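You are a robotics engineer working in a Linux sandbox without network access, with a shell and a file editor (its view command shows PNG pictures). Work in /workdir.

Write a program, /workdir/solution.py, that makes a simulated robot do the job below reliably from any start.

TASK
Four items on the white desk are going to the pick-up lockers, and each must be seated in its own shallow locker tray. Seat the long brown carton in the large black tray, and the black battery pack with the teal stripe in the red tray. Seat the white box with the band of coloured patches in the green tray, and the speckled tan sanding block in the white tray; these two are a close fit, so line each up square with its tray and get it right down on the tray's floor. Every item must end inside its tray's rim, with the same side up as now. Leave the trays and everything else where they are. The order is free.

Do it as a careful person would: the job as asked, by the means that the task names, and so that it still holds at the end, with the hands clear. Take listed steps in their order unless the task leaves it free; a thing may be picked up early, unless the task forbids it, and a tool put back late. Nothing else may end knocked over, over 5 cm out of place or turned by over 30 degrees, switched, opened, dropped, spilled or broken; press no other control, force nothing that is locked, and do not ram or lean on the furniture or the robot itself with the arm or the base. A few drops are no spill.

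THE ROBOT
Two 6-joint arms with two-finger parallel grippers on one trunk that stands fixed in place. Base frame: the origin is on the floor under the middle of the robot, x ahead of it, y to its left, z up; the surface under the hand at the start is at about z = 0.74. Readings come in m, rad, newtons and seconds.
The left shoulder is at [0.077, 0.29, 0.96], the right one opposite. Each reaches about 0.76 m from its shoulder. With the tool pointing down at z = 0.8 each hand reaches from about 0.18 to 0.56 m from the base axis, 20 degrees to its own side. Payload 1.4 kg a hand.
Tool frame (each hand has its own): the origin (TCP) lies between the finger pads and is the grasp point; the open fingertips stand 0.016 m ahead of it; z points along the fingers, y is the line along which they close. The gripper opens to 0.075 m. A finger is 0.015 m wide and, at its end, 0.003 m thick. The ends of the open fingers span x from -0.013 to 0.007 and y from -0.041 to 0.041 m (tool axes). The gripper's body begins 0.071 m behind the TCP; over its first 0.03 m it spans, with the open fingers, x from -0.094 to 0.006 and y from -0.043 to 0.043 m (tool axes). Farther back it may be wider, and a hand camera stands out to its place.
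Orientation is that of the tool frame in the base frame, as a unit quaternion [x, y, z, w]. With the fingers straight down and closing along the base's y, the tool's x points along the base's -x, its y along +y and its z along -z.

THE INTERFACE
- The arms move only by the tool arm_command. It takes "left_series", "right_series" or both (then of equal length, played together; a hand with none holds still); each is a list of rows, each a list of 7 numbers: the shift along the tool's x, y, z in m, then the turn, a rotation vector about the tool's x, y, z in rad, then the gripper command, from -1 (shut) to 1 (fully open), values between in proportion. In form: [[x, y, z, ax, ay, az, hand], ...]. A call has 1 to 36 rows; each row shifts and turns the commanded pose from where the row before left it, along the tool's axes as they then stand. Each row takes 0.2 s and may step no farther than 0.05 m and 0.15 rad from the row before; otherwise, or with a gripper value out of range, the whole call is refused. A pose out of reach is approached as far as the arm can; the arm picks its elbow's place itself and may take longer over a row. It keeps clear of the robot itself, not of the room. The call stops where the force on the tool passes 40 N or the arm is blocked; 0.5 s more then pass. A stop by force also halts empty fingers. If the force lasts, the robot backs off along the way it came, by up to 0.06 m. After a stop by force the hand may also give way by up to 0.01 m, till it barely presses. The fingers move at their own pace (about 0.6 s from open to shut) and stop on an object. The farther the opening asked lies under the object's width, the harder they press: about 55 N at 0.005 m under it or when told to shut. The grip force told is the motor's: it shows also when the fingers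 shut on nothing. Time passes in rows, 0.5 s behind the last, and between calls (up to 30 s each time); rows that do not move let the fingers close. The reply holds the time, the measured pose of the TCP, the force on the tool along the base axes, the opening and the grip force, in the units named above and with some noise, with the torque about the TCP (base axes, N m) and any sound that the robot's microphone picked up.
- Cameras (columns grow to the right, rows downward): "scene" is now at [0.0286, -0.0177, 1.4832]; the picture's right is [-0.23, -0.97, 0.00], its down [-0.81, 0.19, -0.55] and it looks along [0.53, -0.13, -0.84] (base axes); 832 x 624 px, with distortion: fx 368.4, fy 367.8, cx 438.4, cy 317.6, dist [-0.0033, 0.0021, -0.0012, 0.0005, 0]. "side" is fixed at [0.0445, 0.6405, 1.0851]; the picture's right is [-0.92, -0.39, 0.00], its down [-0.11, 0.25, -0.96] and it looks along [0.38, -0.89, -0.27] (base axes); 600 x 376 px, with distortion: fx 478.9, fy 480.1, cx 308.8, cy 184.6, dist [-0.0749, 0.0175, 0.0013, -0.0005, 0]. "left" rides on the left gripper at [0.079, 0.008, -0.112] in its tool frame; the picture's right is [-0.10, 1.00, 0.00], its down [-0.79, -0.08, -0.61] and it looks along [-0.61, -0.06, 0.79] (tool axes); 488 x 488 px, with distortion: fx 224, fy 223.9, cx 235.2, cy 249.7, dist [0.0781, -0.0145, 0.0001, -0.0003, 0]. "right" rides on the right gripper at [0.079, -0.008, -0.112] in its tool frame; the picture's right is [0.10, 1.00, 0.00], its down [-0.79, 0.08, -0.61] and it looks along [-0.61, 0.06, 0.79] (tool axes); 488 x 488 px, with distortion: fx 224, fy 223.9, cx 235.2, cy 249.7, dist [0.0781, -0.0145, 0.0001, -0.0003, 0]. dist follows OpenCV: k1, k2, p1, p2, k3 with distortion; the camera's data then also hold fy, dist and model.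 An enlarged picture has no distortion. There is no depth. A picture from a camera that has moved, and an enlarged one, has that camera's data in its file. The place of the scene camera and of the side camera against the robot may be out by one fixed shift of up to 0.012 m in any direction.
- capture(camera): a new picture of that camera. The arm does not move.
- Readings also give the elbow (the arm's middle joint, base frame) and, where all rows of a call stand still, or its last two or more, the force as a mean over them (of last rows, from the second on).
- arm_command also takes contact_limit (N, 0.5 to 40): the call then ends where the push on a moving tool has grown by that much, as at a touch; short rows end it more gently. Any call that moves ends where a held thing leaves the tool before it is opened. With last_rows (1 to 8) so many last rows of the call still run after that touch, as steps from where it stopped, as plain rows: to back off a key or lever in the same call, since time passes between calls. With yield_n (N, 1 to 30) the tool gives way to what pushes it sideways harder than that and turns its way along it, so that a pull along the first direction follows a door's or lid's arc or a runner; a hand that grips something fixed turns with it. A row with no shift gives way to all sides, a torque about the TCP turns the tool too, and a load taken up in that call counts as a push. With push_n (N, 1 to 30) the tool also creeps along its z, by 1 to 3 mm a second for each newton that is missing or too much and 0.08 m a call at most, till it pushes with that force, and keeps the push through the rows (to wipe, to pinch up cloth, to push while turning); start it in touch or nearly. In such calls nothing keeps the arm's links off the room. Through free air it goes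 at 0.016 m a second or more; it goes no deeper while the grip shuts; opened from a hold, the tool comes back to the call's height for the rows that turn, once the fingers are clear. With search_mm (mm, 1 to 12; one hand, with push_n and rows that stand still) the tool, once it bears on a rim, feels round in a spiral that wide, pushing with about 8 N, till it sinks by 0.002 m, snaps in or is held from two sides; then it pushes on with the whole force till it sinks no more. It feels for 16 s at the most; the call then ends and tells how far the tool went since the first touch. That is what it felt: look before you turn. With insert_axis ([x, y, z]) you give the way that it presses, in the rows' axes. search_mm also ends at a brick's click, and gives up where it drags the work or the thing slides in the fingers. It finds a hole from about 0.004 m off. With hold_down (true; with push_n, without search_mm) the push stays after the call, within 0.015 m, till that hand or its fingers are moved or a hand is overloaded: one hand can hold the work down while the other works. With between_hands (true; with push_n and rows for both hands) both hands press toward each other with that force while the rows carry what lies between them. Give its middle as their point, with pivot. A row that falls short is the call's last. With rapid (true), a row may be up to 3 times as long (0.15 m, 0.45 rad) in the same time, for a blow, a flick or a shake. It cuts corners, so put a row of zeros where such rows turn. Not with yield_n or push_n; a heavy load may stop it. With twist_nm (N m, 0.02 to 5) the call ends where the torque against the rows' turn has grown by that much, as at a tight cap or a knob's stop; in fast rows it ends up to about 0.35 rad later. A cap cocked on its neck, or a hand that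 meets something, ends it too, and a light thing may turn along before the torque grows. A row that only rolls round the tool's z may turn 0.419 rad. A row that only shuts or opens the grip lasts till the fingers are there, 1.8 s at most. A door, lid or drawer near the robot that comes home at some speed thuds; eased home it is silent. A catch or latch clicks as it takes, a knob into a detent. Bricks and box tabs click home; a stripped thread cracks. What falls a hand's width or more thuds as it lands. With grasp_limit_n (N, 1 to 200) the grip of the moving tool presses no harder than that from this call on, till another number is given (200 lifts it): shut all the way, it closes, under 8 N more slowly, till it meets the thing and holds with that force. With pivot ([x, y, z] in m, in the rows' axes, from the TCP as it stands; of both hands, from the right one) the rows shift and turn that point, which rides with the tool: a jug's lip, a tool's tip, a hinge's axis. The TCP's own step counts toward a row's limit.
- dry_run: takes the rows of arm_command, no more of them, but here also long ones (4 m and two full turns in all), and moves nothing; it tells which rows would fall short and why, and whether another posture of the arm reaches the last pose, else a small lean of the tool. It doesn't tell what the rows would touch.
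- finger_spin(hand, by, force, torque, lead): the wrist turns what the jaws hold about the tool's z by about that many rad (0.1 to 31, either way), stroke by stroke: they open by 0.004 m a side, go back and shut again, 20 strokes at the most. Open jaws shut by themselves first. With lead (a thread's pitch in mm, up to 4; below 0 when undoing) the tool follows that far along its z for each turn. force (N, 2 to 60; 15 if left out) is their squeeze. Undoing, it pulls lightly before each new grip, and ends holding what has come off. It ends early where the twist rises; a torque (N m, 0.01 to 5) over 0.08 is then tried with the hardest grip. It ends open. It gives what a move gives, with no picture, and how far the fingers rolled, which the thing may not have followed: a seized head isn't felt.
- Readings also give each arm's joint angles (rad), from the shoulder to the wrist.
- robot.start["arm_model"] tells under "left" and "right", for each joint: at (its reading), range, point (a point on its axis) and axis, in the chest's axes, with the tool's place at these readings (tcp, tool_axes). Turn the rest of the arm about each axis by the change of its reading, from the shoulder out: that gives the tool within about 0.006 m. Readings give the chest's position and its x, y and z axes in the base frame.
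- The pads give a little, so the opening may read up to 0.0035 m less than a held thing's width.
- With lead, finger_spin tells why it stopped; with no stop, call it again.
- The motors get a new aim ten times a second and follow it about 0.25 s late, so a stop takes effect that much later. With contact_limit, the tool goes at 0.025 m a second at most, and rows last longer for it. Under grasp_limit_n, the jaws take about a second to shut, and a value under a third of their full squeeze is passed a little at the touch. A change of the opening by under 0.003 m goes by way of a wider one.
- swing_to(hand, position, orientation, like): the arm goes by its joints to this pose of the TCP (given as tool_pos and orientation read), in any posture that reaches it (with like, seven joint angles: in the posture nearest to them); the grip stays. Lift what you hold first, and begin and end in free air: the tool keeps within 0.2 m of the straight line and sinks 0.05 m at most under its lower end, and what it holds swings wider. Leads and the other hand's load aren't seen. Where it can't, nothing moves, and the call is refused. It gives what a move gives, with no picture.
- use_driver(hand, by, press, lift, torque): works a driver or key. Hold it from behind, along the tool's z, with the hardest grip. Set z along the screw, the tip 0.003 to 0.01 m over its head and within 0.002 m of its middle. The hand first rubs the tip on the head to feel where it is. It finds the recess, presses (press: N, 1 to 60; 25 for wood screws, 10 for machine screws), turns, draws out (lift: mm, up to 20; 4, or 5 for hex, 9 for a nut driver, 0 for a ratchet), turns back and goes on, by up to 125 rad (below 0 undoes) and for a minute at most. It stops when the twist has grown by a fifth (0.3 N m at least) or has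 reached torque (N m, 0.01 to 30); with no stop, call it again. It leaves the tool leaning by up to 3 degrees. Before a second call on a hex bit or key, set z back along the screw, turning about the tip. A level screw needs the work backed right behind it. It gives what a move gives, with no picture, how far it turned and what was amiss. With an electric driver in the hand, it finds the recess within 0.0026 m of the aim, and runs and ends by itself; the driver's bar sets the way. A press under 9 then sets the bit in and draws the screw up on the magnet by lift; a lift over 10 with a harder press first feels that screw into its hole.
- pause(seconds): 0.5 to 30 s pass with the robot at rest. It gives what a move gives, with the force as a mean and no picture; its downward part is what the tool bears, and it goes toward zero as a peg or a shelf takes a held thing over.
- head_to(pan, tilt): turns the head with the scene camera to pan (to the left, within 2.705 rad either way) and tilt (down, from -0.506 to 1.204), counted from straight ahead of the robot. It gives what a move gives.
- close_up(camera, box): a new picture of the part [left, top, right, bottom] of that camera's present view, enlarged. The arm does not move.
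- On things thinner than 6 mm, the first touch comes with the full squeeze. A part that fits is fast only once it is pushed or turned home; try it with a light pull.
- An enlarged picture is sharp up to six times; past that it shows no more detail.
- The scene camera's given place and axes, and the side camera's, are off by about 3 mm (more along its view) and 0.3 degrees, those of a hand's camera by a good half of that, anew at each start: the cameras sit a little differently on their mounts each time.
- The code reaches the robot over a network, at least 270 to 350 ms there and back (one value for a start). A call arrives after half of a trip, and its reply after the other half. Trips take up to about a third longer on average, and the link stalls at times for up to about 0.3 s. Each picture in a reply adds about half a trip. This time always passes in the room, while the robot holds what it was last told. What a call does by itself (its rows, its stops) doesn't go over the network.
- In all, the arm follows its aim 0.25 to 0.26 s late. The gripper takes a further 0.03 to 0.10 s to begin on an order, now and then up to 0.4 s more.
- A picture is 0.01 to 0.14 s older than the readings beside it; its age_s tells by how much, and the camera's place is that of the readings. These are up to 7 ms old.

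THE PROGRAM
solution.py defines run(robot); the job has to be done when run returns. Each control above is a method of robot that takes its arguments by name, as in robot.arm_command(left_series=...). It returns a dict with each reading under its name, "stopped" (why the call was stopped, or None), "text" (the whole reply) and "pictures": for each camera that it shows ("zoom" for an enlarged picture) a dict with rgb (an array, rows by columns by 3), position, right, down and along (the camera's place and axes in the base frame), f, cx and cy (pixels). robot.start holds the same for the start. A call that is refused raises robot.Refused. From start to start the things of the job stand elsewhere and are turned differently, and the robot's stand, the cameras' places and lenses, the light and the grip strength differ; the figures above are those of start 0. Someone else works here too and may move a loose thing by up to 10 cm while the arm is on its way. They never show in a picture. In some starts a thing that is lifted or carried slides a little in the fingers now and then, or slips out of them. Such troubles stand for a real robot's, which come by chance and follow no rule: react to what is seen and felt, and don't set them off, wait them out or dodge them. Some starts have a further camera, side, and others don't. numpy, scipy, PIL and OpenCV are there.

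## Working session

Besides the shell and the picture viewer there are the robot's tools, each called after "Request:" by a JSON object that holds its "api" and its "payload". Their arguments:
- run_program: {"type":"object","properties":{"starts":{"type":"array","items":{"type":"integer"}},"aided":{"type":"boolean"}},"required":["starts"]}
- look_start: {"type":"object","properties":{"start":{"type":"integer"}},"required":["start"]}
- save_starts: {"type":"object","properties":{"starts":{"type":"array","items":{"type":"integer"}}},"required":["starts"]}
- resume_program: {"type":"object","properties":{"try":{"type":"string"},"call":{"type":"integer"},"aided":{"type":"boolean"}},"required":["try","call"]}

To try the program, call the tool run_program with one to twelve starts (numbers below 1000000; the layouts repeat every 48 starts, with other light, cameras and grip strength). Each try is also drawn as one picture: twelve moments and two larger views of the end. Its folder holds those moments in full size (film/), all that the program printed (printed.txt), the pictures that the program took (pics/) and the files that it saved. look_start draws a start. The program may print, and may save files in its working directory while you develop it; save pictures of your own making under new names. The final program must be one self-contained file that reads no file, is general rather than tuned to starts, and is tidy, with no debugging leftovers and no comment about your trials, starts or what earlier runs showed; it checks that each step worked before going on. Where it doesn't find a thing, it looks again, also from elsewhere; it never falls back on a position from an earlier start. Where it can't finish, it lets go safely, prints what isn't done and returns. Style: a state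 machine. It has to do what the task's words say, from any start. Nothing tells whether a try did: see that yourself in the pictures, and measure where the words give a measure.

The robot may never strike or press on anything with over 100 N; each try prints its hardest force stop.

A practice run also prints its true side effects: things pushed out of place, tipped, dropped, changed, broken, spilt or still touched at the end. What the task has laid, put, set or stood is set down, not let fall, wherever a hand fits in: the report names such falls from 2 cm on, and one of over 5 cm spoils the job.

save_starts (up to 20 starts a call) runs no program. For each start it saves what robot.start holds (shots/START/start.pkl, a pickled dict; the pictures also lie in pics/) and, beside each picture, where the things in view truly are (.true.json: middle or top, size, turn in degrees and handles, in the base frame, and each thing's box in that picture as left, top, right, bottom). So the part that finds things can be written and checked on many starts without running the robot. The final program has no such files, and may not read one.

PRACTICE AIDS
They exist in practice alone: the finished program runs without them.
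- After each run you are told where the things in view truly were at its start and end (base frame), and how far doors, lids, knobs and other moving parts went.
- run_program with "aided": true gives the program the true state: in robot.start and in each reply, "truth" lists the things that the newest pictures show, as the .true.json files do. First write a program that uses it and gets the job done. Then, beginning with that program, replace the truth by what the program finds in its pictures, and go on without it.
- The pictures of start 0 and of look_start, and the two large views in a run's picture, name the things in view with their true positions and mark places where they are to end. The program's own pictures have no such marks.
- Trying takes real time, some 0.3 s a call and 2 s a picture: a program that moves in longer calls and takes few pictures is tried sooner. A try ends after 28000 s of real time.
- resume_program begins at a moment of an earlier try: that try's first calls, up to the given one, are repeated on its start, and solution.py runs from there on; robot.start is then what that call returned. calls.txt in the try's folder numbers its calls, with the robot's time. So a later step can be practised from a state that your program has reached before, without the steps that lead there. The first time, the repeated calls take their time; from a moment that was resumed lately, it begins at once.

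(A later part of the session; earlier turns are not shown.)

Request:
{"api": "run_program", "payload": {"starts": [139,187,153,124], "aided": true}}

```text
start 139: the program ran to its end; ended at 727 s after 441 calls; force stops 0; side effects: none; picture: runs/031_start139/film.png
truly, at the start (base frame, m): small carton middle [0.281, -0.353, 0.766], turned -39.0 degrees; scrap tray top [0.219, -0.445, 0.744], turned -45.0 degrees; box of colour swatches middle [0.436, -0.325, 0.762], turned 82.0 degrees; pass tray top [0.349, -0.229, 0.744], turned 137.0 degrees; sanding block middle [0.6, -0.303, 0.755], turned -47.0 degrees; bearing tray top [0.426, -0.141, 0.744], turned 155.0 degrees; battery pack middle [0.533, -0.499, 0.765], turned -48.0 degrees; reject tray top [0.395, -0.541, 0.744], turned -106.0 degrees; pass tray middle [0.349, -0.229, 0.748], turned 137.0 degrees; bearing tray middle [0.426, -0.141, 0.748], turned 155.0 degrees; scrap tray middle [0.219, -0.445, 0.75], turned -45.0 degrees; reject tray middle [0.395, -0.541, 0.748], turned -106.0 degrees; printed feather ornament middle [0.632, -0.099, 0.804], turned -75.0 degrees
truly, at the end (base frame, m): small carton middle [0.234, -0.442, 0.77], turned -50.0 degrees; box of colour swatches middle [0.348, -0.229, 0.766], turned -42.0 degrees; pass tray top [0.349, -0.229, 0.744], turned 137.0 degrees; sanding block middle [0.442, -0.142, 0.759], turned -25.0 degrees; bearing tray top [0.442, -0.143, 0.744], turned 155.0 degrees; battery pack middle [0.395, -0.54, 0.769], turned 164.0 degrees; reject tray top [0.395, -0.541, 0.744], turned -106.0 degrees; left tent left zip middle [0.066, -0.502, 1.413], slid to 0.0 (shut 0.0, open 0.637)
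truly, parts that move: left tent left zip slides from 0 (shut) to 637 (open) mm: 0 at the start, 0 to 0 on the way, 0 at the end; table lamp switch turns from -19 (shut) to 19 (open) degrees: 19 at the start, 19 to 19 on the way, 19 at the end; computer tower power button slides from 0 (shut) to 3 (open) mm: -0 at the start, -0 to -0 on the way, -0 at the end; left tent hem turns from 0 (shut) to 88 (open) degrees: 0 at the start, 0 to 0 on the way, 0 at the end
All four items are seated.

start 187: the program ran to its end; ended at 507 s after 301 calls; force stops 0; side effects: none; picture: runs/031_start187/film.png
truly, at the start (base frame, m): small carton middle [0.281, -0.353, 0.766], turned -39.0 degrees; scrap tray top [0.219, -0.445, 0.744], turned -45.0 degrees; box of colour swatches middle [0.436, -0.325, 0.762], turned 82.0 degrees; pass tray top [0.349, -0.229, 0.744], turned 137.0 degrees; sanding block middle [0.6, -0.303, 0.755], turned -47.0 degrees; bearing tray top [0.426, -0.141, 0.744], turned 155.0 degrees; battery pack middle [0.533, -0.499, 0.765], turned -48.0 degrees; reject tray top [0.395, -0.541, 0.744], turned -106.0 degrees; scrap tray middle [0.219, -0.445, 0.75], turned -45.0 degrees; bearing tray middle [0.426, -0.141, 0.748], turned 155.0 degrees; pass tray middle [0.349, -0.229, 0.748], turned 137.0 degrees; reject tray middle [0.395, -0.541, 0.748], turned -106.0 degrees; printed feather ornament middle [0.632, -0.099, 0.804], turned -75.0 degrees
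truly, at the end (base frame, m): small carton middle [0.234, -0.443, 0.77], turned -49.0 degrees; box of colour swatches middle [0.349, -0.229, 0.766], turned -43.0 degrees; pass tray top [0.349, -0.229, 0.744], turned 137.0 degrees; sanding block middle [0.432, -0.141, 0.759], turned -25.0 degrees; bearing tray top [0.429, -0.142, 0.744], turned 155.0 degrees; battery pack middle [0.398, -0.542, 0.769], turned 164.0 degrees; reject tray top [0.395, -0.541, 0.744], turned -106.0 degrees
truly, parts that move: left tent left zip slides from 0 (shut) to 637 (open) mm: 0 at the start, 0 to 0 on the way, 0 at the end; computer tower power button slides from 0 (shut) to 3 (open) mm: -0 at the start, -0 to -0 on the way, -0 at the end; table lamp switch turns from -19 (shut) to 19 (open) degrees: 19 at the start, 19 to 19 on the way, 19 at the end; left tent hem turns from 0 (shut) to 88 (open) degrees: 0 at the start, 0 to 0 on the way, 0 at the end
All four items are seated.

start 153: the program ran to its end; ended at 572 s after 356 calls; force stops 0; side effects: none; picture: runs/031_start153/film.png
truly, at the start (base frame, m): small carton middle [0.404, -0.07, 0.766], turned -169.0 degrees; scrap tray top [0.42, -0.21, 0.744], turned 0.0 degrees; box of colour swatches middle [0.519, 0.038, 0.762], turned -1.0 degrees; pass tray top [0.37, 0.045, 0.744], turned 0.0 degrees; sanding block middle [0.541, 0.145, 0.755], turned 33.0 degrees; bearing tray top [0.37, 0.145, 0.744], turned 0.0 degrees; battery pack middle [0.678, 0.07, 0.765], turned -59.0 degrees; reject tray top [0.672, -0.096, 0.744], turned -143.0 degrees; bearing tray middle [0.37, 0.145, 0.748], turned 0.0 degrees; left tent flap middle [0.361, -0.577, 1.138], turned to 0.0 degrees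 (shut 0.0, open 88.0); printed feather ornament middle [0.467, 0.327, 0.804], turned -30.0 degrees; pass tray middle [0.37, 0.045, 0.748], turned 0.0 degrees; left tent hem middle [0.361, -0.578, 0.78], turned to 0.0 degrees (shut 0.0, open 88.0); computer mouse middle [0.515, 0.4, 0.763], turned -65.0 degrees; hair spray can middle [0.485, 0.5, 0.855], turned -82.0 degrees; table lamp middle [0.695, 0.456, 0.981], turned -76.0 degrees
truly, at the end (base frame, m): small carton middle [0.417, -0.211, 0.77], turned 180.0 degrees; scrap tray top [0.42, -0.21, 0.744], turned 0.0 degrees; box of colour swatches middle [0.369, 0.045, 0.766], turned 0.0 degrees; pass tray top [0.37, 0.045, 0.744], turned 0.0 degrees; sanding block middle [0.368, 0.148, 0.759], turned 0.0 degrees; bearing tray top [0.37, 0.145, 0.744], turned 0.0 degrees; battery pack middle [0.669, -0.095, 0.769], turned -52.0 degrees; reject tray top [0.672, -0.096, 0.744], turned -143.0 degrees; left tent flap middle [0.361, -0.577, 1.138], turned to 0.0 degrees (shut 0.0, open 88.0); hair spray can cap middle [0.485, 0.5, 0.963], turned -82.0 degrees; printed feather ornament middle [0.467, 0.327, 0.804], turned -30.0 degrees; bearing tray middle [0.37, 0.145, 0.748], turned 0.0 degrees; scrap tray middle [0.42, -0.21, 0.75], turned 0.0 degrees; hair spray can middle [0.485, 0.5, 0.855], turned -82.0 degrees; left tent hem middle [0.361, -0.578, 0.78], turned to 0.0 degrees (shut 0.0, open 88.0); pass tray middle [0.37, 0.045, 0.748], turned 0.0 degrees
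truly, parts that move: left tent flap turns from 0 (shut) to 88 (open) degrees: 0 at the start, 0 to 0 on the way, 0 at the end; left tent hem turns from 0 (shut) to 88 (open) degrees: 0 at the start, 0 to 0 on the way, 0 at the end; left tent left zip slides from 0 (shut) to 637 (open) mm: 0 at the start, 0 to 0 on the way, 0 at the end; table lamp switch turns from -19 (shut) to 19 (open) degrees: 19 at the start, 19 to 19 on the way, 19 at the end; computer tower power button slides from 0 (shut) to 3 (open) mm: -0 at the start, -0 to -0 on the way, -0 at the end
All four items are seated.

start 124: the program ran to its end; ended at 547 s after 345 calls; force stops 0; side effects: none; picture: runs/031_start124/film.png
truly, at the start (base frame, m): small carton middle [0.358, -0.121, 0.766], turned -179.0 degrees; scrap tray top [0.34, -0.263, 0.744], turned -168.0 degrees; box of colour swatches middle [0.493, 0.011, 0.762], turned -36.0 degrees; pass tray top [0.308, -0.01, 0.744], turned -17.0 degrees; sanding block middle [0.443, 0.118, 0.755], turned -9.0 degrees; bearing tray top [0.295, 0.114, 0.744], turned -1.0 degrees; battery pack middle [0.61, 0.084, 0.765], turned 166.0 degrees; reject tray top [0.538, -0.219, 0.744], turned 17.0 degrees; bearing tray middle [0.295, 0.114, 0.748], turned -1.0 degrees; pass tray middle [0.308, -0.01, 0.748], turned -17.0 degrees; printed feather ornament middle [0.417, 0.277, 0.804], turned -30.0 degrees; scrap tray middle [0.34, -0.263, 0.75], turned -168.0 degrees; reject tray middle [0.538, -0.219, 0.748], turned 17.0 degrees; hair spray can cap middle [0.435, 0.45, 0.963], turned -82.0 degrees; computer mouse middle [0.465, 0.35, 0.763], turned -65.0 degrees; hair spray can middle [0.435, 0.45, 0.855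], turned -82.0 degrees
truly, at the end (base frame, m): small carton middle [0.343, -0.264, 0.77], turned -168.0 degrees; box of colour swatches middle [0.307, -0.009, 0.766], turned -17.0 degrees; pass tray top [0.308, -0.01, 0.744], turned -17.0 degrees; sanding block middle [0.295, 0.115, 0.759], turned -1.0 degrees; bearing tray top [0.296, 0.114, 0.744], turned -1.0 degrees; battery pack middle [0.537, -0.222, 0.769], turned 107.0 degrees; reject tray top [0.538, -0.219, 0.744], turned 17.0 degrees; hair spray can cap middle [0.435, 0.45, 0.963], turned -82.0 degrees; printed feather ornament middle [0.417, 0.277, 0.804], turned -30.0 degrees; scrap tray middle [0.34, -0.263, 0.75], turned -168.0 degrees; hair spray can middle [0.435, 0.45, 0.855], turned -82.0 degrees; left tent flap middle [0.311, -0.627, 1.138], turned to 0.0 degrees (shut 0.0, open 88.0); bearing tray middle [0.296, 0.114, 0.748], turned -1.0 degrees; computer mouse middle [0.465, 0.35, 0.763], turned -65.0 degrees; padded mailer middle [0.511, 0.528, 0.843], turned -38.0 degrees; padded mailer middle [0.517, 0.531, 0.848], turned -38.0 degrees
truly, parts that move: left tent flap turns from 0 (shut) to 88 (open) degrees: 0 at the start, 0 to 0 on the way, 0 at the end; table lamp switch turns from -19 (shut) to 19 (open) degrees: 19 at the start, 19 to 19 on the way, 19 at the end; left tent hem turns from 0 (shut) to 88 (open) degrees: 0 at the start, 0 to 0 on the way, 0 at the end
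All four items are seated.
```

```bash
cd /workdir; export OMP_NUM_THREADS=1 OPENBLAS_NUM_THREADS=1; cat st.py; ls runs/031_start139; python st.py 031 | cut -c1-220 | head -150
```

```text
import sys,glob,re
for d in sorted(glob.glob(f'/workdir/runs/{sys.argv[1]}*/out.txt'),key=lambda p:int(re.search(r'start(\d+)',p).group(1))):
    o=[];L=open(d).read().split('\n')
    for l in L:
        m=re.match(r'\[(\d+) t=(\d+)\] (\w+)',l)
        if m:
            s=m.group(3)
            if s in('seek_tray','back_off','put_back','set_down_here','withdraw','recover','search_by_hand'): o.append(f'{s.upper()}@{m.group(1)}')
            if s=='align' and last=='lower': o.append(f'REALIGN@{m.group(1)}')
            last=s
        elif l.startswith('   plan') and last=='approach':
            w=l.split(); i=w.index('lean'); o.append(f'{w[i-2][-5:]}:{w[i-1][0]}{w[i+1]}/s{w[i+7]}/r{w[i+9]}/c{float(w[i+11]):.0f}'+('>' if 'relay' in l else ''))
        elif 'MISSING' in l: o.append(re.search(r'look#\d+',l).group(0)+l[l.index('MISSING')+7:])
        elif re.search('STOPPED|REFUSED|KEY|Traceback|SABOTAGE',l): o.append('!'+l.strip()[:60])
        elif 'MOVED' in l: o+=re.findall(r'\w+:[\d.]+\(MOVED \d+\)',l)
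        elif l.startswith('END'): o.append(l[:30])
    q=[float(x) for x in re.findall(r' q=([\d.]+)','\n'.join(L))]
    print(d.split('/')[-2],' '.join(o),f'qmin {min(q):.2f}' if q else '')
calls.txt
film
film.png
log.pkl
moves.pkl
out.txt
pics
printed.txt
solution.py
031_start124 box:l20/s0/r55/c3 block:l5/s0/r88/c2 arton:r0/s0/r131/c3 ttery:r55/s7/r18/c18> ttery:r25/s0/r74/c3 END calls 345 t 546.5 cpu 80.2 qmin 0.00
031_start139 box:r5/s0/r160/c2 block:r30/s0/r51/c3 whay:0.74(MOVED 9) block:r10/s0/r126/c2 block:r15/s0/r131/c2 arton:r0/s0/r271/c20 ttery:r35/s10/r105/c11 END calls 441 t 726.8 cpu 77.6 qmin 0.28
031_start153 box:l25/s0/r50/c4 block:l20/s0/r50/c3 arton:r20/s0/r141/c2 ttery:l55/s10/r22/c24> ttery:r45/s0/r92/c8 END calls 356 t 571.1 cpu 65.3 qmin 0.33
031_start187 box:r5/s0/r160/c2 block:r30/s0/r50/c3 arton:r5/s0/r285/c14 ttery:r35/s10/r104/c10 END calls 301 t 506.8 cpu 71.0 qmin 0.27
```

```bash
cd /workdir; cat src/h_job.py
```

```text
# ---------------------------------------------------------------- the job

def squared(hold):
    """The tool's pose in an item's frame once the closing fingers have centred and squared the item."""
    across = hold[:3, 1]
    turn = np.cross(across, (0, np.sign(across[1]), 0))
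    return pose(hold[:3, 3] * (1, 0, 1), rot(unit(turn) * np.arcsin(np.linalg.norm(turn))) @ hold[:3, :3])


def tipped(name, frame, degrees):
    """An item's pose with its near end raised about the far lower edge."""
    edge = pose((SHAPES[name].size[0] / 2, 0, 0))
    return frame @ edge @ turned(pitch=degrees) @ inverse(edge)


class Job:
    """The state machine.  Each state returns the next one, or None at the end."""
    ORDER = ("white box", "sanding block", "carton", "battery")
    HEAD_VIEWS = ((0.0, 1.02), (0.12, 1.12), (-0.15, 0.95))    # pan from the desk's heading, and tilt
    DESK_OUTLINE = ((0.19, -0.38, 0.0), (0.19, 0.28, 0.0), (0.8, 0.0, 0.05))    # along that heading
    LEAST_CORNER = 0.0008
    STRIDE = 0.04             # how far an item is carried between two looks
    HAND_STRICTNESS = 1.25    # a hand's camera sees more clutter than the head's, so its finds must fit better
    MOST_TRIES = 8
    MOST_STATES = 900

    def __init__(self, robot):
        self.robot = robot
        self.arms = [Arm(robot, side) for side in ("left", "right")]
        self.desk = Desk()
        self.seated, self.relayed, self.hard_to_see = set(), set(), set()
        self.tries = Counter()
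        self.head = self.wide = None    # the head's angles, and its whole view at them
        self.move = None
        self.hold = None          # the tool's pose in the frame of the item that it grips
        self.origin = None        # where that item was picked up
        self.spot = None          # where on the desk it is to be set down, or None for its tray
        self.goal = None          # the pose that it is to have there, in the frame of the spot or the tray
        self.path = None          # the tool's poses on the rest of the way there
        self.planned_hold = None
        self.halts = 0

    def run(self):
        state = self.find_desk
        for _ in range(self.MOST_STATES):
            try:
                state = state()
            except (Halted, self.robot.Refused):
                state = self.recover
            if state is None:
                break
        self.finish()

    # ------------------------------------------------------------ seeing

    def wide_view(self, pan, tilt):
        if (pan, tilt) != self.head:
            self.robot.head_to(pan=float(pan), tilt=tilt)
            self.head, self.wide = (pan, tilt), View(self.robot.capture(camera="scene")["pictures"]["scene"])
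        return self.wide

    def head_view(self, pan, tilt):
        """The part of the head camera's view that shows the desk, enlarged."""
        wide = self.wide_view(self.desk.heading + pan, tilt)
        outline = apply(flat_pose(0, 0, self.desk.heading), self.DESK_OUTLINE)
        pixels = np.clip(wide.project(outline), 0, wide.rgb.shape[1::-1])
        box = [int(value) for value in (*pixels.min(axis=0), *pixels.max(axis=0))]
        view = View(self.robot.close_up(camera="scene", box=box)["pictures"]["zoom"])
        hide_stand(view)
        return view

    def unseen(self):
        return [name for name in SHAPES if name not in self.desk.things]

    def look(self, arm, focus=None, in_tray=False):
        """Updates the arm's error, the hold and the map from a hand picture.  Returns the names of the things
        that are not where the map has them.  focus is a thing that is sought anew near its place.
        in_tray: the edges of a tray lie close round the gripped item and are easily taken for its own."""
        view, desk, held = arm.picture(), self.desk, {}
        if self.hold is not None:
            held[self.move.name] = self.item_in_hand(view, 0.15 if in_tray else 0.06)
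            self.hold = inverse(held[self.move.name])
            hide(view, [corners_of(self.move.name, held[self.move.name])], 0.006)
        hide_fingers(view, arm.opening)
        way = (0.3, 1.0) if arm.last_seen is None else gap(arm.reading, arm.last_seen)
        deviation = spread(min(0.008, 0.0015 + 0.025 * way[0]), min(2.5, 0.4 + 5 * way[0] + way[1]))
        sighting = desk.locate_hand(view, arm.tool, deviation, held)
        arm.located, fits = sighting.quality > 0.33, sighting.fits
        if arm.located:
            arm.error, arm.last_seen = offset(sighting.tool, arm.reading), arm.reading
            desk.things.update(sighting.things)
        desk.things.update({name: arm.tool @ frame for name, frame in held.items()})
        if focus in fits:
            frame, fit = settle_on_edges(view, arm.tool, focus, desk.things[focus], desk.freedom(focus, 0.005, 3),
                                         without(desk.things, focus))
            if (fit.edges > max(0.45, fits[focus].edges + 0.04) and fit.count > 12
                    and fit.edges * fit.count > fits[focus].edges * fits[focus].count + 1):
                desk.things[focus], fits[focus] = frame, fit
        return {name for name, fit in fits.items() if fit.count > (8 if name == focus else 25)
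                and fit.score < 0.7 * Desk.LEAST_SCORE[name]} - self.hard_to_see

    def item_in_hand(self, view, margin):
        """The gripped item's pose in the tool's axes.  It may have slid down or turned between the fingers,
        or, if they stand wider than it is, sit askew.  Such poses must fit better by the margin."""
        name, to_tool = self.move.name, inverse(self.move.arm.tool)
        others = {other: to_tool @ frame for other, frame in without(self.desk.things, name).items()}
        expected, askew = inverse(self.hold), self.move.arm.opening > SHAPES[name].size[1] - 0.0005
        freedom = np.ones(6) if askew else np.array([1, 0.6, 1, 0.25, 1, 0.25])
        near, far = freedom * spread(0.001, 0.7), freedom * spread((0.004, 0.0015, 0.004), (2.5, 4, 2.5))

        def best_of(starts):
            frame, _ = max((settle_on_edges(view, pose(), name, start, far, others) for start in starts),
                           key=lambda found: found[1].certainty)
            return settle_on_edges(view, pose(), name, frame, 2 * near, others)

        best, to_beat = expected, 0.35
        for frame, fit in (settle_on_edges(view, pose(), name, expected, near, others), best_of([expected])):
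            if fit.edges > to_beat:
                best, to_beat = frame, fit.edges + margin
        if to_beat < 0.55 + margin:
            slides = [shifted(turned(pitch=swivel) @ expected, -drop * to_tool[:3, 2])
                      for drop in (0.0, 0.011, 0.022, 0.033) for swivel in (0, -11, 11)]
            twists = [turned(roll, 0, yaw) @ expected for roll, yaw in itertools.product(range(-14, 15, 7), repeat=2)]
            frame, fit = best_of(slides + twists if askew else slides)
            if fit.certainty > max(to_beat, 0.48):
                best = frame
        return best

    def hand_view(self, arm):
        view = arm.picture()
        hide_fingers(view, arm.opening)
        return view

    @property
    def tray(self):
        """The name of the tray that the gripped item is bound for, or None."""
        return TRAY_OF[self.move.name] if self.spot is None else None

    def site(self):
        return self.desk.things[self.tray] if self.tray else self.spot

    def destination(self):
        return self.site() @ self.goal

    def goals(self):
        """The poses in which the item can be set down with the present hold: the best for each way round."""
        planner = Planner(self.desk, self.move.name)
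        rests, costs = (ALL_SEATS if self.tray else RESTS)[self.move.name]
        options = [planner.placings(self.move.arm, self.hold[None], self.site(), rests[flip::2], costs[flip::2], 400)
                   for flip in (0, 1)]
        return [items[0] for cost, items in sorted(options, key=lambda option: option[0][0]) if np.isfinite(cost[0])]

    def lowest_corner(self):
        """The height of the gripped item's lowest corner."""
        return corners_of(self.move.name, self.move.arm.tool @ inverse(self.hold))[:, 2].min()

    def still_held(self):
        return abs(self.move.arm.opening - SHAPES[self.move.name].size[1]) < 0.007

    def lose_item(self):
        """The item has left the hand, and only a survey can tell where it lies."""
        self.hold = None
        del self.desk.things[self.move.name]

    # ------------------------------------------------------------ states

    def find_desk(self):
        """Finds the desk's heading in a wide view, and its corner in an enlarged one.  Where the desk
        lies to one side, the hand on that side is parked higher so as not to hide it."""
        desk = self.desk
        for arm in self.arms:
            arm.park()
        for (pan, tilt), aside in zip(self.HEAD_VIEWS, (0.0, -0.5, 0.5)):
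            desk.heading = desk_heading(self.wide_view(aside, tilt))
            clearness, desk.corner = desk_corner(self.head_view(pan, tilt), desk.heading)
            if clearness > self.LEAST_CORNER:
                break
        else:
            return None
        for arm in self.arms:
            hides, path = arm.kinematics.base[1] * desk.heading > 0, arm.joint_path(Arm.FOLDED, Arm.RAISED)
            if hides and path_is_free(arm, path, FULL_OPENING, desk.obstacles(), 0.03):
                arm.rest, arm.parked = Arm.RAISED, False
        return self.survey

    def survey(self):
        """Maps the desk from the head camera, with the arms out of its view."""
        for arm in self.arms:
            arm.park()
        before, sought = dict(self.desk.things), list(SHAPES)
        for angles in self.HEAD_VIEWS:
            self.desk.search(self.head_view(*angles), sought)
            sought = self.unseen()
            if not sought:
                break
        unmoved = {name for name, frame in self.desk.things.items()
                   if name in before and np.all(gap(frame, before[name]) < (0.012, 0.2))}
        self.seated = {name for name in self.seated if {name, TRAY_OF[name]} <= unmoved}
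        self.hard_to_see &= unmoved
        return self.search_by_hand if sought and self.tries["search"] < 3 else self.choose

    def search_by_hand(self):
        """Looks for what the head camera doesn't show, with each hand's camera from above the desk."""
        self.tries["search"] += 1
        for (ahead, lean), (arm, across) in itertools.product(((0.09, 0), (0.2, 20)), zip(self.arms, (0.12, 0.33))):
            tool = self.desk.corner @ shifted(turned(pitch=-lean) @ STRAIGHT_DOWN, (ahead, -across, 0.14))
            path = Planner(self.desk, self.ORDER[0]).approach(arm, tool)
            if path and self.unseen():
                arm.follow(path)
                self.look(arm)
                self.desk.search(self.hand_view(arm), self.unseen(), self.HAND_STRICTNESS)
                arm.park()
        return self.choose

    def choose(self):
        for name in sorted(self.ORDER, key=lambda item: self.tries[item] // 3):
            known = name in self.desk.things and TRAY_OF[name] in self.desk.things
            if known and name not in self.seated and self.tries[name] < self.MOST_TRIES:
                self.move = Planner(self.desk, name).best_move(self.arms, self.arms, name not in self.relayed)
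                if self.move is not None:
                    self.tries[name] += 1
                    self.halts = 0
                    return self.approach
        return None

    def doubt(self, names):
        """Has the head camera check on things; those that it finds unmoved are merely hard to see by hand."""
        self.hard_to_see |= names
        return self.withdraw

    def approach(self):
        """Hovers over the item, finds it with the hand's camera and plans anew for the arm's true pose."""
        name, arm = self.move.name, self.move.arm
        planner = Planner(self.desk, name)
        arm.follow(planner.approach(arm, self.desk.things[name] @ self.move.pick))
        missing = self.look(arm, name)
        for _ in range(2):
            if not arm.located:
                arm.move_to(shifted(arm.tool, self.desk.corner[:3, :3] @ (-0.02, 0, 0.02)))
                missing = self.look(arm, name)
        if missing:
            return self.doubt(missing)
        if self.desk.is_seated(name):
            self.seated.add(name)
            return self.withdraw
        move = planner.best_move([arm], self.arms, name not in self.relayed)
        if move is None:
            return self.withdraw
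        self.move = move
        hover = arm.drawn_in(shifted(self.desk.things[name] @ move.pick, UP * HOVER))
        path = arm.joint_path(arm.solve(arm.tool)[0], arm.solve(hover)[0])
        if not path_is_free(arm, path, FULL_OPENING, self.desk.obstacles(), 0.01):
            arm.park()
            path = planner.approach(arm, self.desk.things[name] @ move.pick)
        arm.follow(path)
        return self.descend

    def descend(self):
        """Goes down round the item, with a look just over its top and one between the fingers."""
        name, arm, pick = self.move.name, self.move.arm, self.move.pick
        tips = apply(pick, hand_spheres(FULL_OPENING)[:, :3])[:, 2].min()
        for height in (SHAPES[name].size[2] - tips + 0.014, 0.0):
            arm.steer(shifted(self.desk.things[name] @ pick, UP * height), 0.004, rounds=2, contact_limit=arm.bump)
            if name in self.look(arm, name):
                return self.doubt({name})
            arm.steer(shifted(self.desk.things[name] @ pick, UP * height), 0.002, contact_limit=arm.bump)
        return self.grasp

    def grasp(self):
        name, arm = self.move.name, self.move.arm
        item = self.desk.things[name]
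        if item[:3, 0] @ arm.tool[:3, 0] > 0:
            item = item @ END_FOR_END
        hold = squared(inverse(item) @ arm.tool)
        arm.set_opening(0.0, grasp_limit_n=SQUEEZE[name])
        if not self.still_held():
            return self.withdraw
        self.hold, self.origin, self.spot = hold, item, self.move.spot
        return self.lift

    def lift(self):
        self.move.arm.rise(0.022)
        self.look(self.move.arm)
        return self.route if self.still_held() else self.recover

    def route(self):
        """Plans a low way to above where the item is to stand, and brings the item to its beginning."""
        name, arm = self.move.name, self.move.arm
        for goal in self.goals():
            path = Planner(self.desk, name).carry(arm, self.hold, arm.tool @ inverse(self.hold), goal)
            if path:
                self.goal, self.path, self.planned_hold = inverse(self.site()) @ goal, path[1:], self.hold
                arm.steer(path[0], 0.004, 0.01, 2)
                return self.carry
        return self.set_down_here if self.spot is self.origin else self.put_back

    def carry(self):
        """Takes the item one stride on, then looks whether it has slid in the fingers."""
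        arm, corners = self.move.arm, corners_of(self.move.name, inverse(self.planned_hold))
        ways = np.linalg.norm(apply_each(np.array(self.path), corners) - apply(arm.tool, corners), axis=2).max(axis=1)
        count = max(1, int(np.sum(np.maximum.accumulate(ways) < self.STRIDE)))
        stride = arm.drawn_in(self.path[:count])
        arm.follow(stride)
        del self.path[:count]
        if np.linalg.norm((arm.tool - stride[-1])[:2, 3]) > 0.012:
            return self.recover
        if not self.path:
            return self.align
        self.look(arm)
        if not self.still_held():
            return self.recover
        sunk = apply(arm.tool, corners)[:, 2].min() - self.lowest_corner()
        return self.route if sunk > 0.006 else self.carry

    def back_off(self):
        """Something held the item back: lifts it clear and looks before going on."""
        arm = self.move.arm
        arm.rise(np.clip(DESK_Z + 0.045 - self.lowest_corner(), 0.01, 0.03))
        self.look(arm)
        return self.route if self.still_held() else self.recover

    def align(self):
        """Lines the item up just over the rim, by pictures that show both."""
        name, arm, tray = self.move.name, self.move.arm, self.tray
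        height = 0.011 + (SHAPES[tray].size[2] if tray else 0.0)
        for _ in range(4):
            missing = self.look(arm, tray)
            if not self.still_held():
                return self.recover
            if tray in missing:
                return self.seek_tray
            same_way = [goal for goal in self.goals() if goal[:3, 0] @ self.destination()[:3, 0] > 0]
            if not same_way:
                return self.route
            self.goal = inverse(self.site()) @ same_way[0]
            tool = arm.drawn_in(with_clear_underside(name, self.destination(), height) @ self.hold, Arm.FULL_REACH)
            if np.all(gap(tool, arm.tool) < (0.003, 0.025)):
                break
            arm.steer(tool, 0.0015)
        return self.tuck_in if tray and SHAPES[tray].size[0] - SHAPES[name].size[0] < 0.014 else self.lower

    def seek_tray(self):
        """The tray is not where it was.  Looks for it from the hand, then from the head."""
        tray, known = self.tray, self.site()
        self.hard_to_see.add(tray)
        for view, strictness in ((self.hand_view(self.move.arm), self.HAND_STRICTNESS),
                                 (self.head_view(*self.HEAD_VIEWS[0]), 1.0)):
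            self.desk.search(view, [tray], strictness)
            if tray in self.desk.things:
                if gap(self.desk.things[tray], known)[0] > 0.01:
                    self.hard_to_see.remove(tray)
                return self.route
        self.desk.things[tray] = known
        return self.put_back

    def tuck_in(self):
        """For an item nearly as long as its tray: its far end goes in first and is brought up to the
        far wall, so that all the play is left for the near end."""
        name, arm, site = self.move.name, self.move.arm, self.site()
        play = (SHAPES[self.tray].size[0] - SHAPES[name].size[0]) / 2 - TRAY_WALL

        def slanted(from_wall, height):
            return tipped(name, self.destination() @ pose((play - from_wall, 0, height)), 7)

        arm.steer(slanted(0.007, 0.018) @ self.hold, 0.002, rounds=2)
        arm.steer(slanted(0.007, 0.005) @ self.hold, 0.002, rounds=2, contact_limit=arm.bump)
        self.look(arm, in_tray=True)
        for _ in range(3):
            arm.steer(slanted(0.0005, 0.005) @ self.hold, 0.001, rounds=2, contact_limit=arm.bump)
            self.look(arm, in_tray=True)
            along, across, up = (inverse(slanted(0.0005, 0.005)) @ self.desk.things[name])[:3, 3]
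            if (along > -0.0012 and abs(across) < 0.003 and up < 0.004) or gap(self.site(), site)[0] > 0.005:
                break
        self.goal = self.goal @ pose((play - 0.0012, 0, 0))
        return self.lower

    def lower(self):
        """Sets the item down, and lets go once a picture shows that it is down.  After the first
        press it only goes straight down, so that it doesn't drag a tray on whose rim it may lie."""
        name, arm = self.move.name, self.move.arm
        aim = shifted(self.destination(), -UP * 0.001)
        for enough in (0.003, 0.005, 0.0065):
            arm.move_to(aim @ self.hold, 0.004, contact_limit=arm.bump)
            self.look(arm, in_tray=True)
            if not self.still_held():
                return self.recover
            excess = (corners_of(name, self.desk.things[name]) - corners_of(name, self.destination()))[:4, 2]
            if excess.min() < enough and excess.max() < 0.0065:
                return self.release
            aim = pose(self.desk.things[name][:3, 3] - UP * min(0.007, excess.mean() + 0.003), aim[:3, :3])
        self.halts += 1
        if self.halts > 2 or not self.tray:
            return self.release
        arm.relax()
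        return self.back_off

    def release(self):
        name, arm = self.move.name, self.move.arm
        arm.relax()
        arm.open_to(release_opening(name))
        self.hold = None
        if self.spot is not None and self.spot is not self.origin:
            self.relayed.add(name)
        frame = self.desk.things[name]
        self.desk.things[name] = flat_pose(*frame[:2, 3], yaw_of(frame), DESK_Z + TRAY_FLOOR * (self.spot is None))
        arm.rise(HOVER)
        return self.inspect

    def inspect(self):
        name, arm = self.move.name, self.move.arm
        arm.set_opening(FULL_OPENING)
        if name not in self.look(arm, name) and self.desk.is_seated(name):
            self.seated.add(name)
            self.hard_to_see.clear()
        return self.survey

    def put_back(self):
        """Returns the item to where it stood, so that the desk can be surveyed and a warier plan made."""
        self.spot = self.origin
        self.move.arm.wariness += 2
        return self.route

    def set_down_here(self):
        """The last resort: lowers the item until something bears it, and lets go."""
        name, arm = self.move.name, self.move.arm
        drop = self.lowest_corner() - DESK_Z
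        try:
            arm.move_to(shifted(arm.tool, -UP * drop), 0.004, contact_limit=12)
        except Halted:
            pass
        arm.relax()
        arm.open_to(release_opening(name))
        self.lose_item()
        return self.withdraw

    def withdraw(self):
        arm = self.move.arm
        arm.open_to(FULL_OPENING)
        arm.rise(max(0.01, DESK_Z + 0.035 + HOVER - arm.tool[2, 3]))
        arm.set_opening(FULL_OPENING)
        return self.survey

    def recover(self):
        """After a move that ended early, or a lost item."""
        self.halts += 1
        if self.move is None:
            return self.find_desk if self.halts < 6 else None
        self.move.arm.unjam()
        self.move.arm.wariness += 2
        if self.hold is not None and self.still_held():
            return self.back_off if self.halts < 3 else self.put_back if self.halts < 5 else self.set_down_here
        if self.hold is not None:
            self.lose_item()
        return self.withdraw if self.halts < 10 else None

    def finish(self):
        try:
            if self.hold is not None:
                self.set_down_here()
                self.withdraw()
            for arm in self.arms:
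                arm.park()
        except (Halted, self.robot.Refused) as reason:
            print(f"The arms could not be parked: {reason}")
        for name in self.ORDER:
            if name not in self.seated:
                print(f"Not done: the {name} is not seated in the {TRAY_OF[name]}.")
        if len(self.seated) == len(self.ORDER):
            print("All four items are seated.")


def run(robot):
    Job(robot).run()
```

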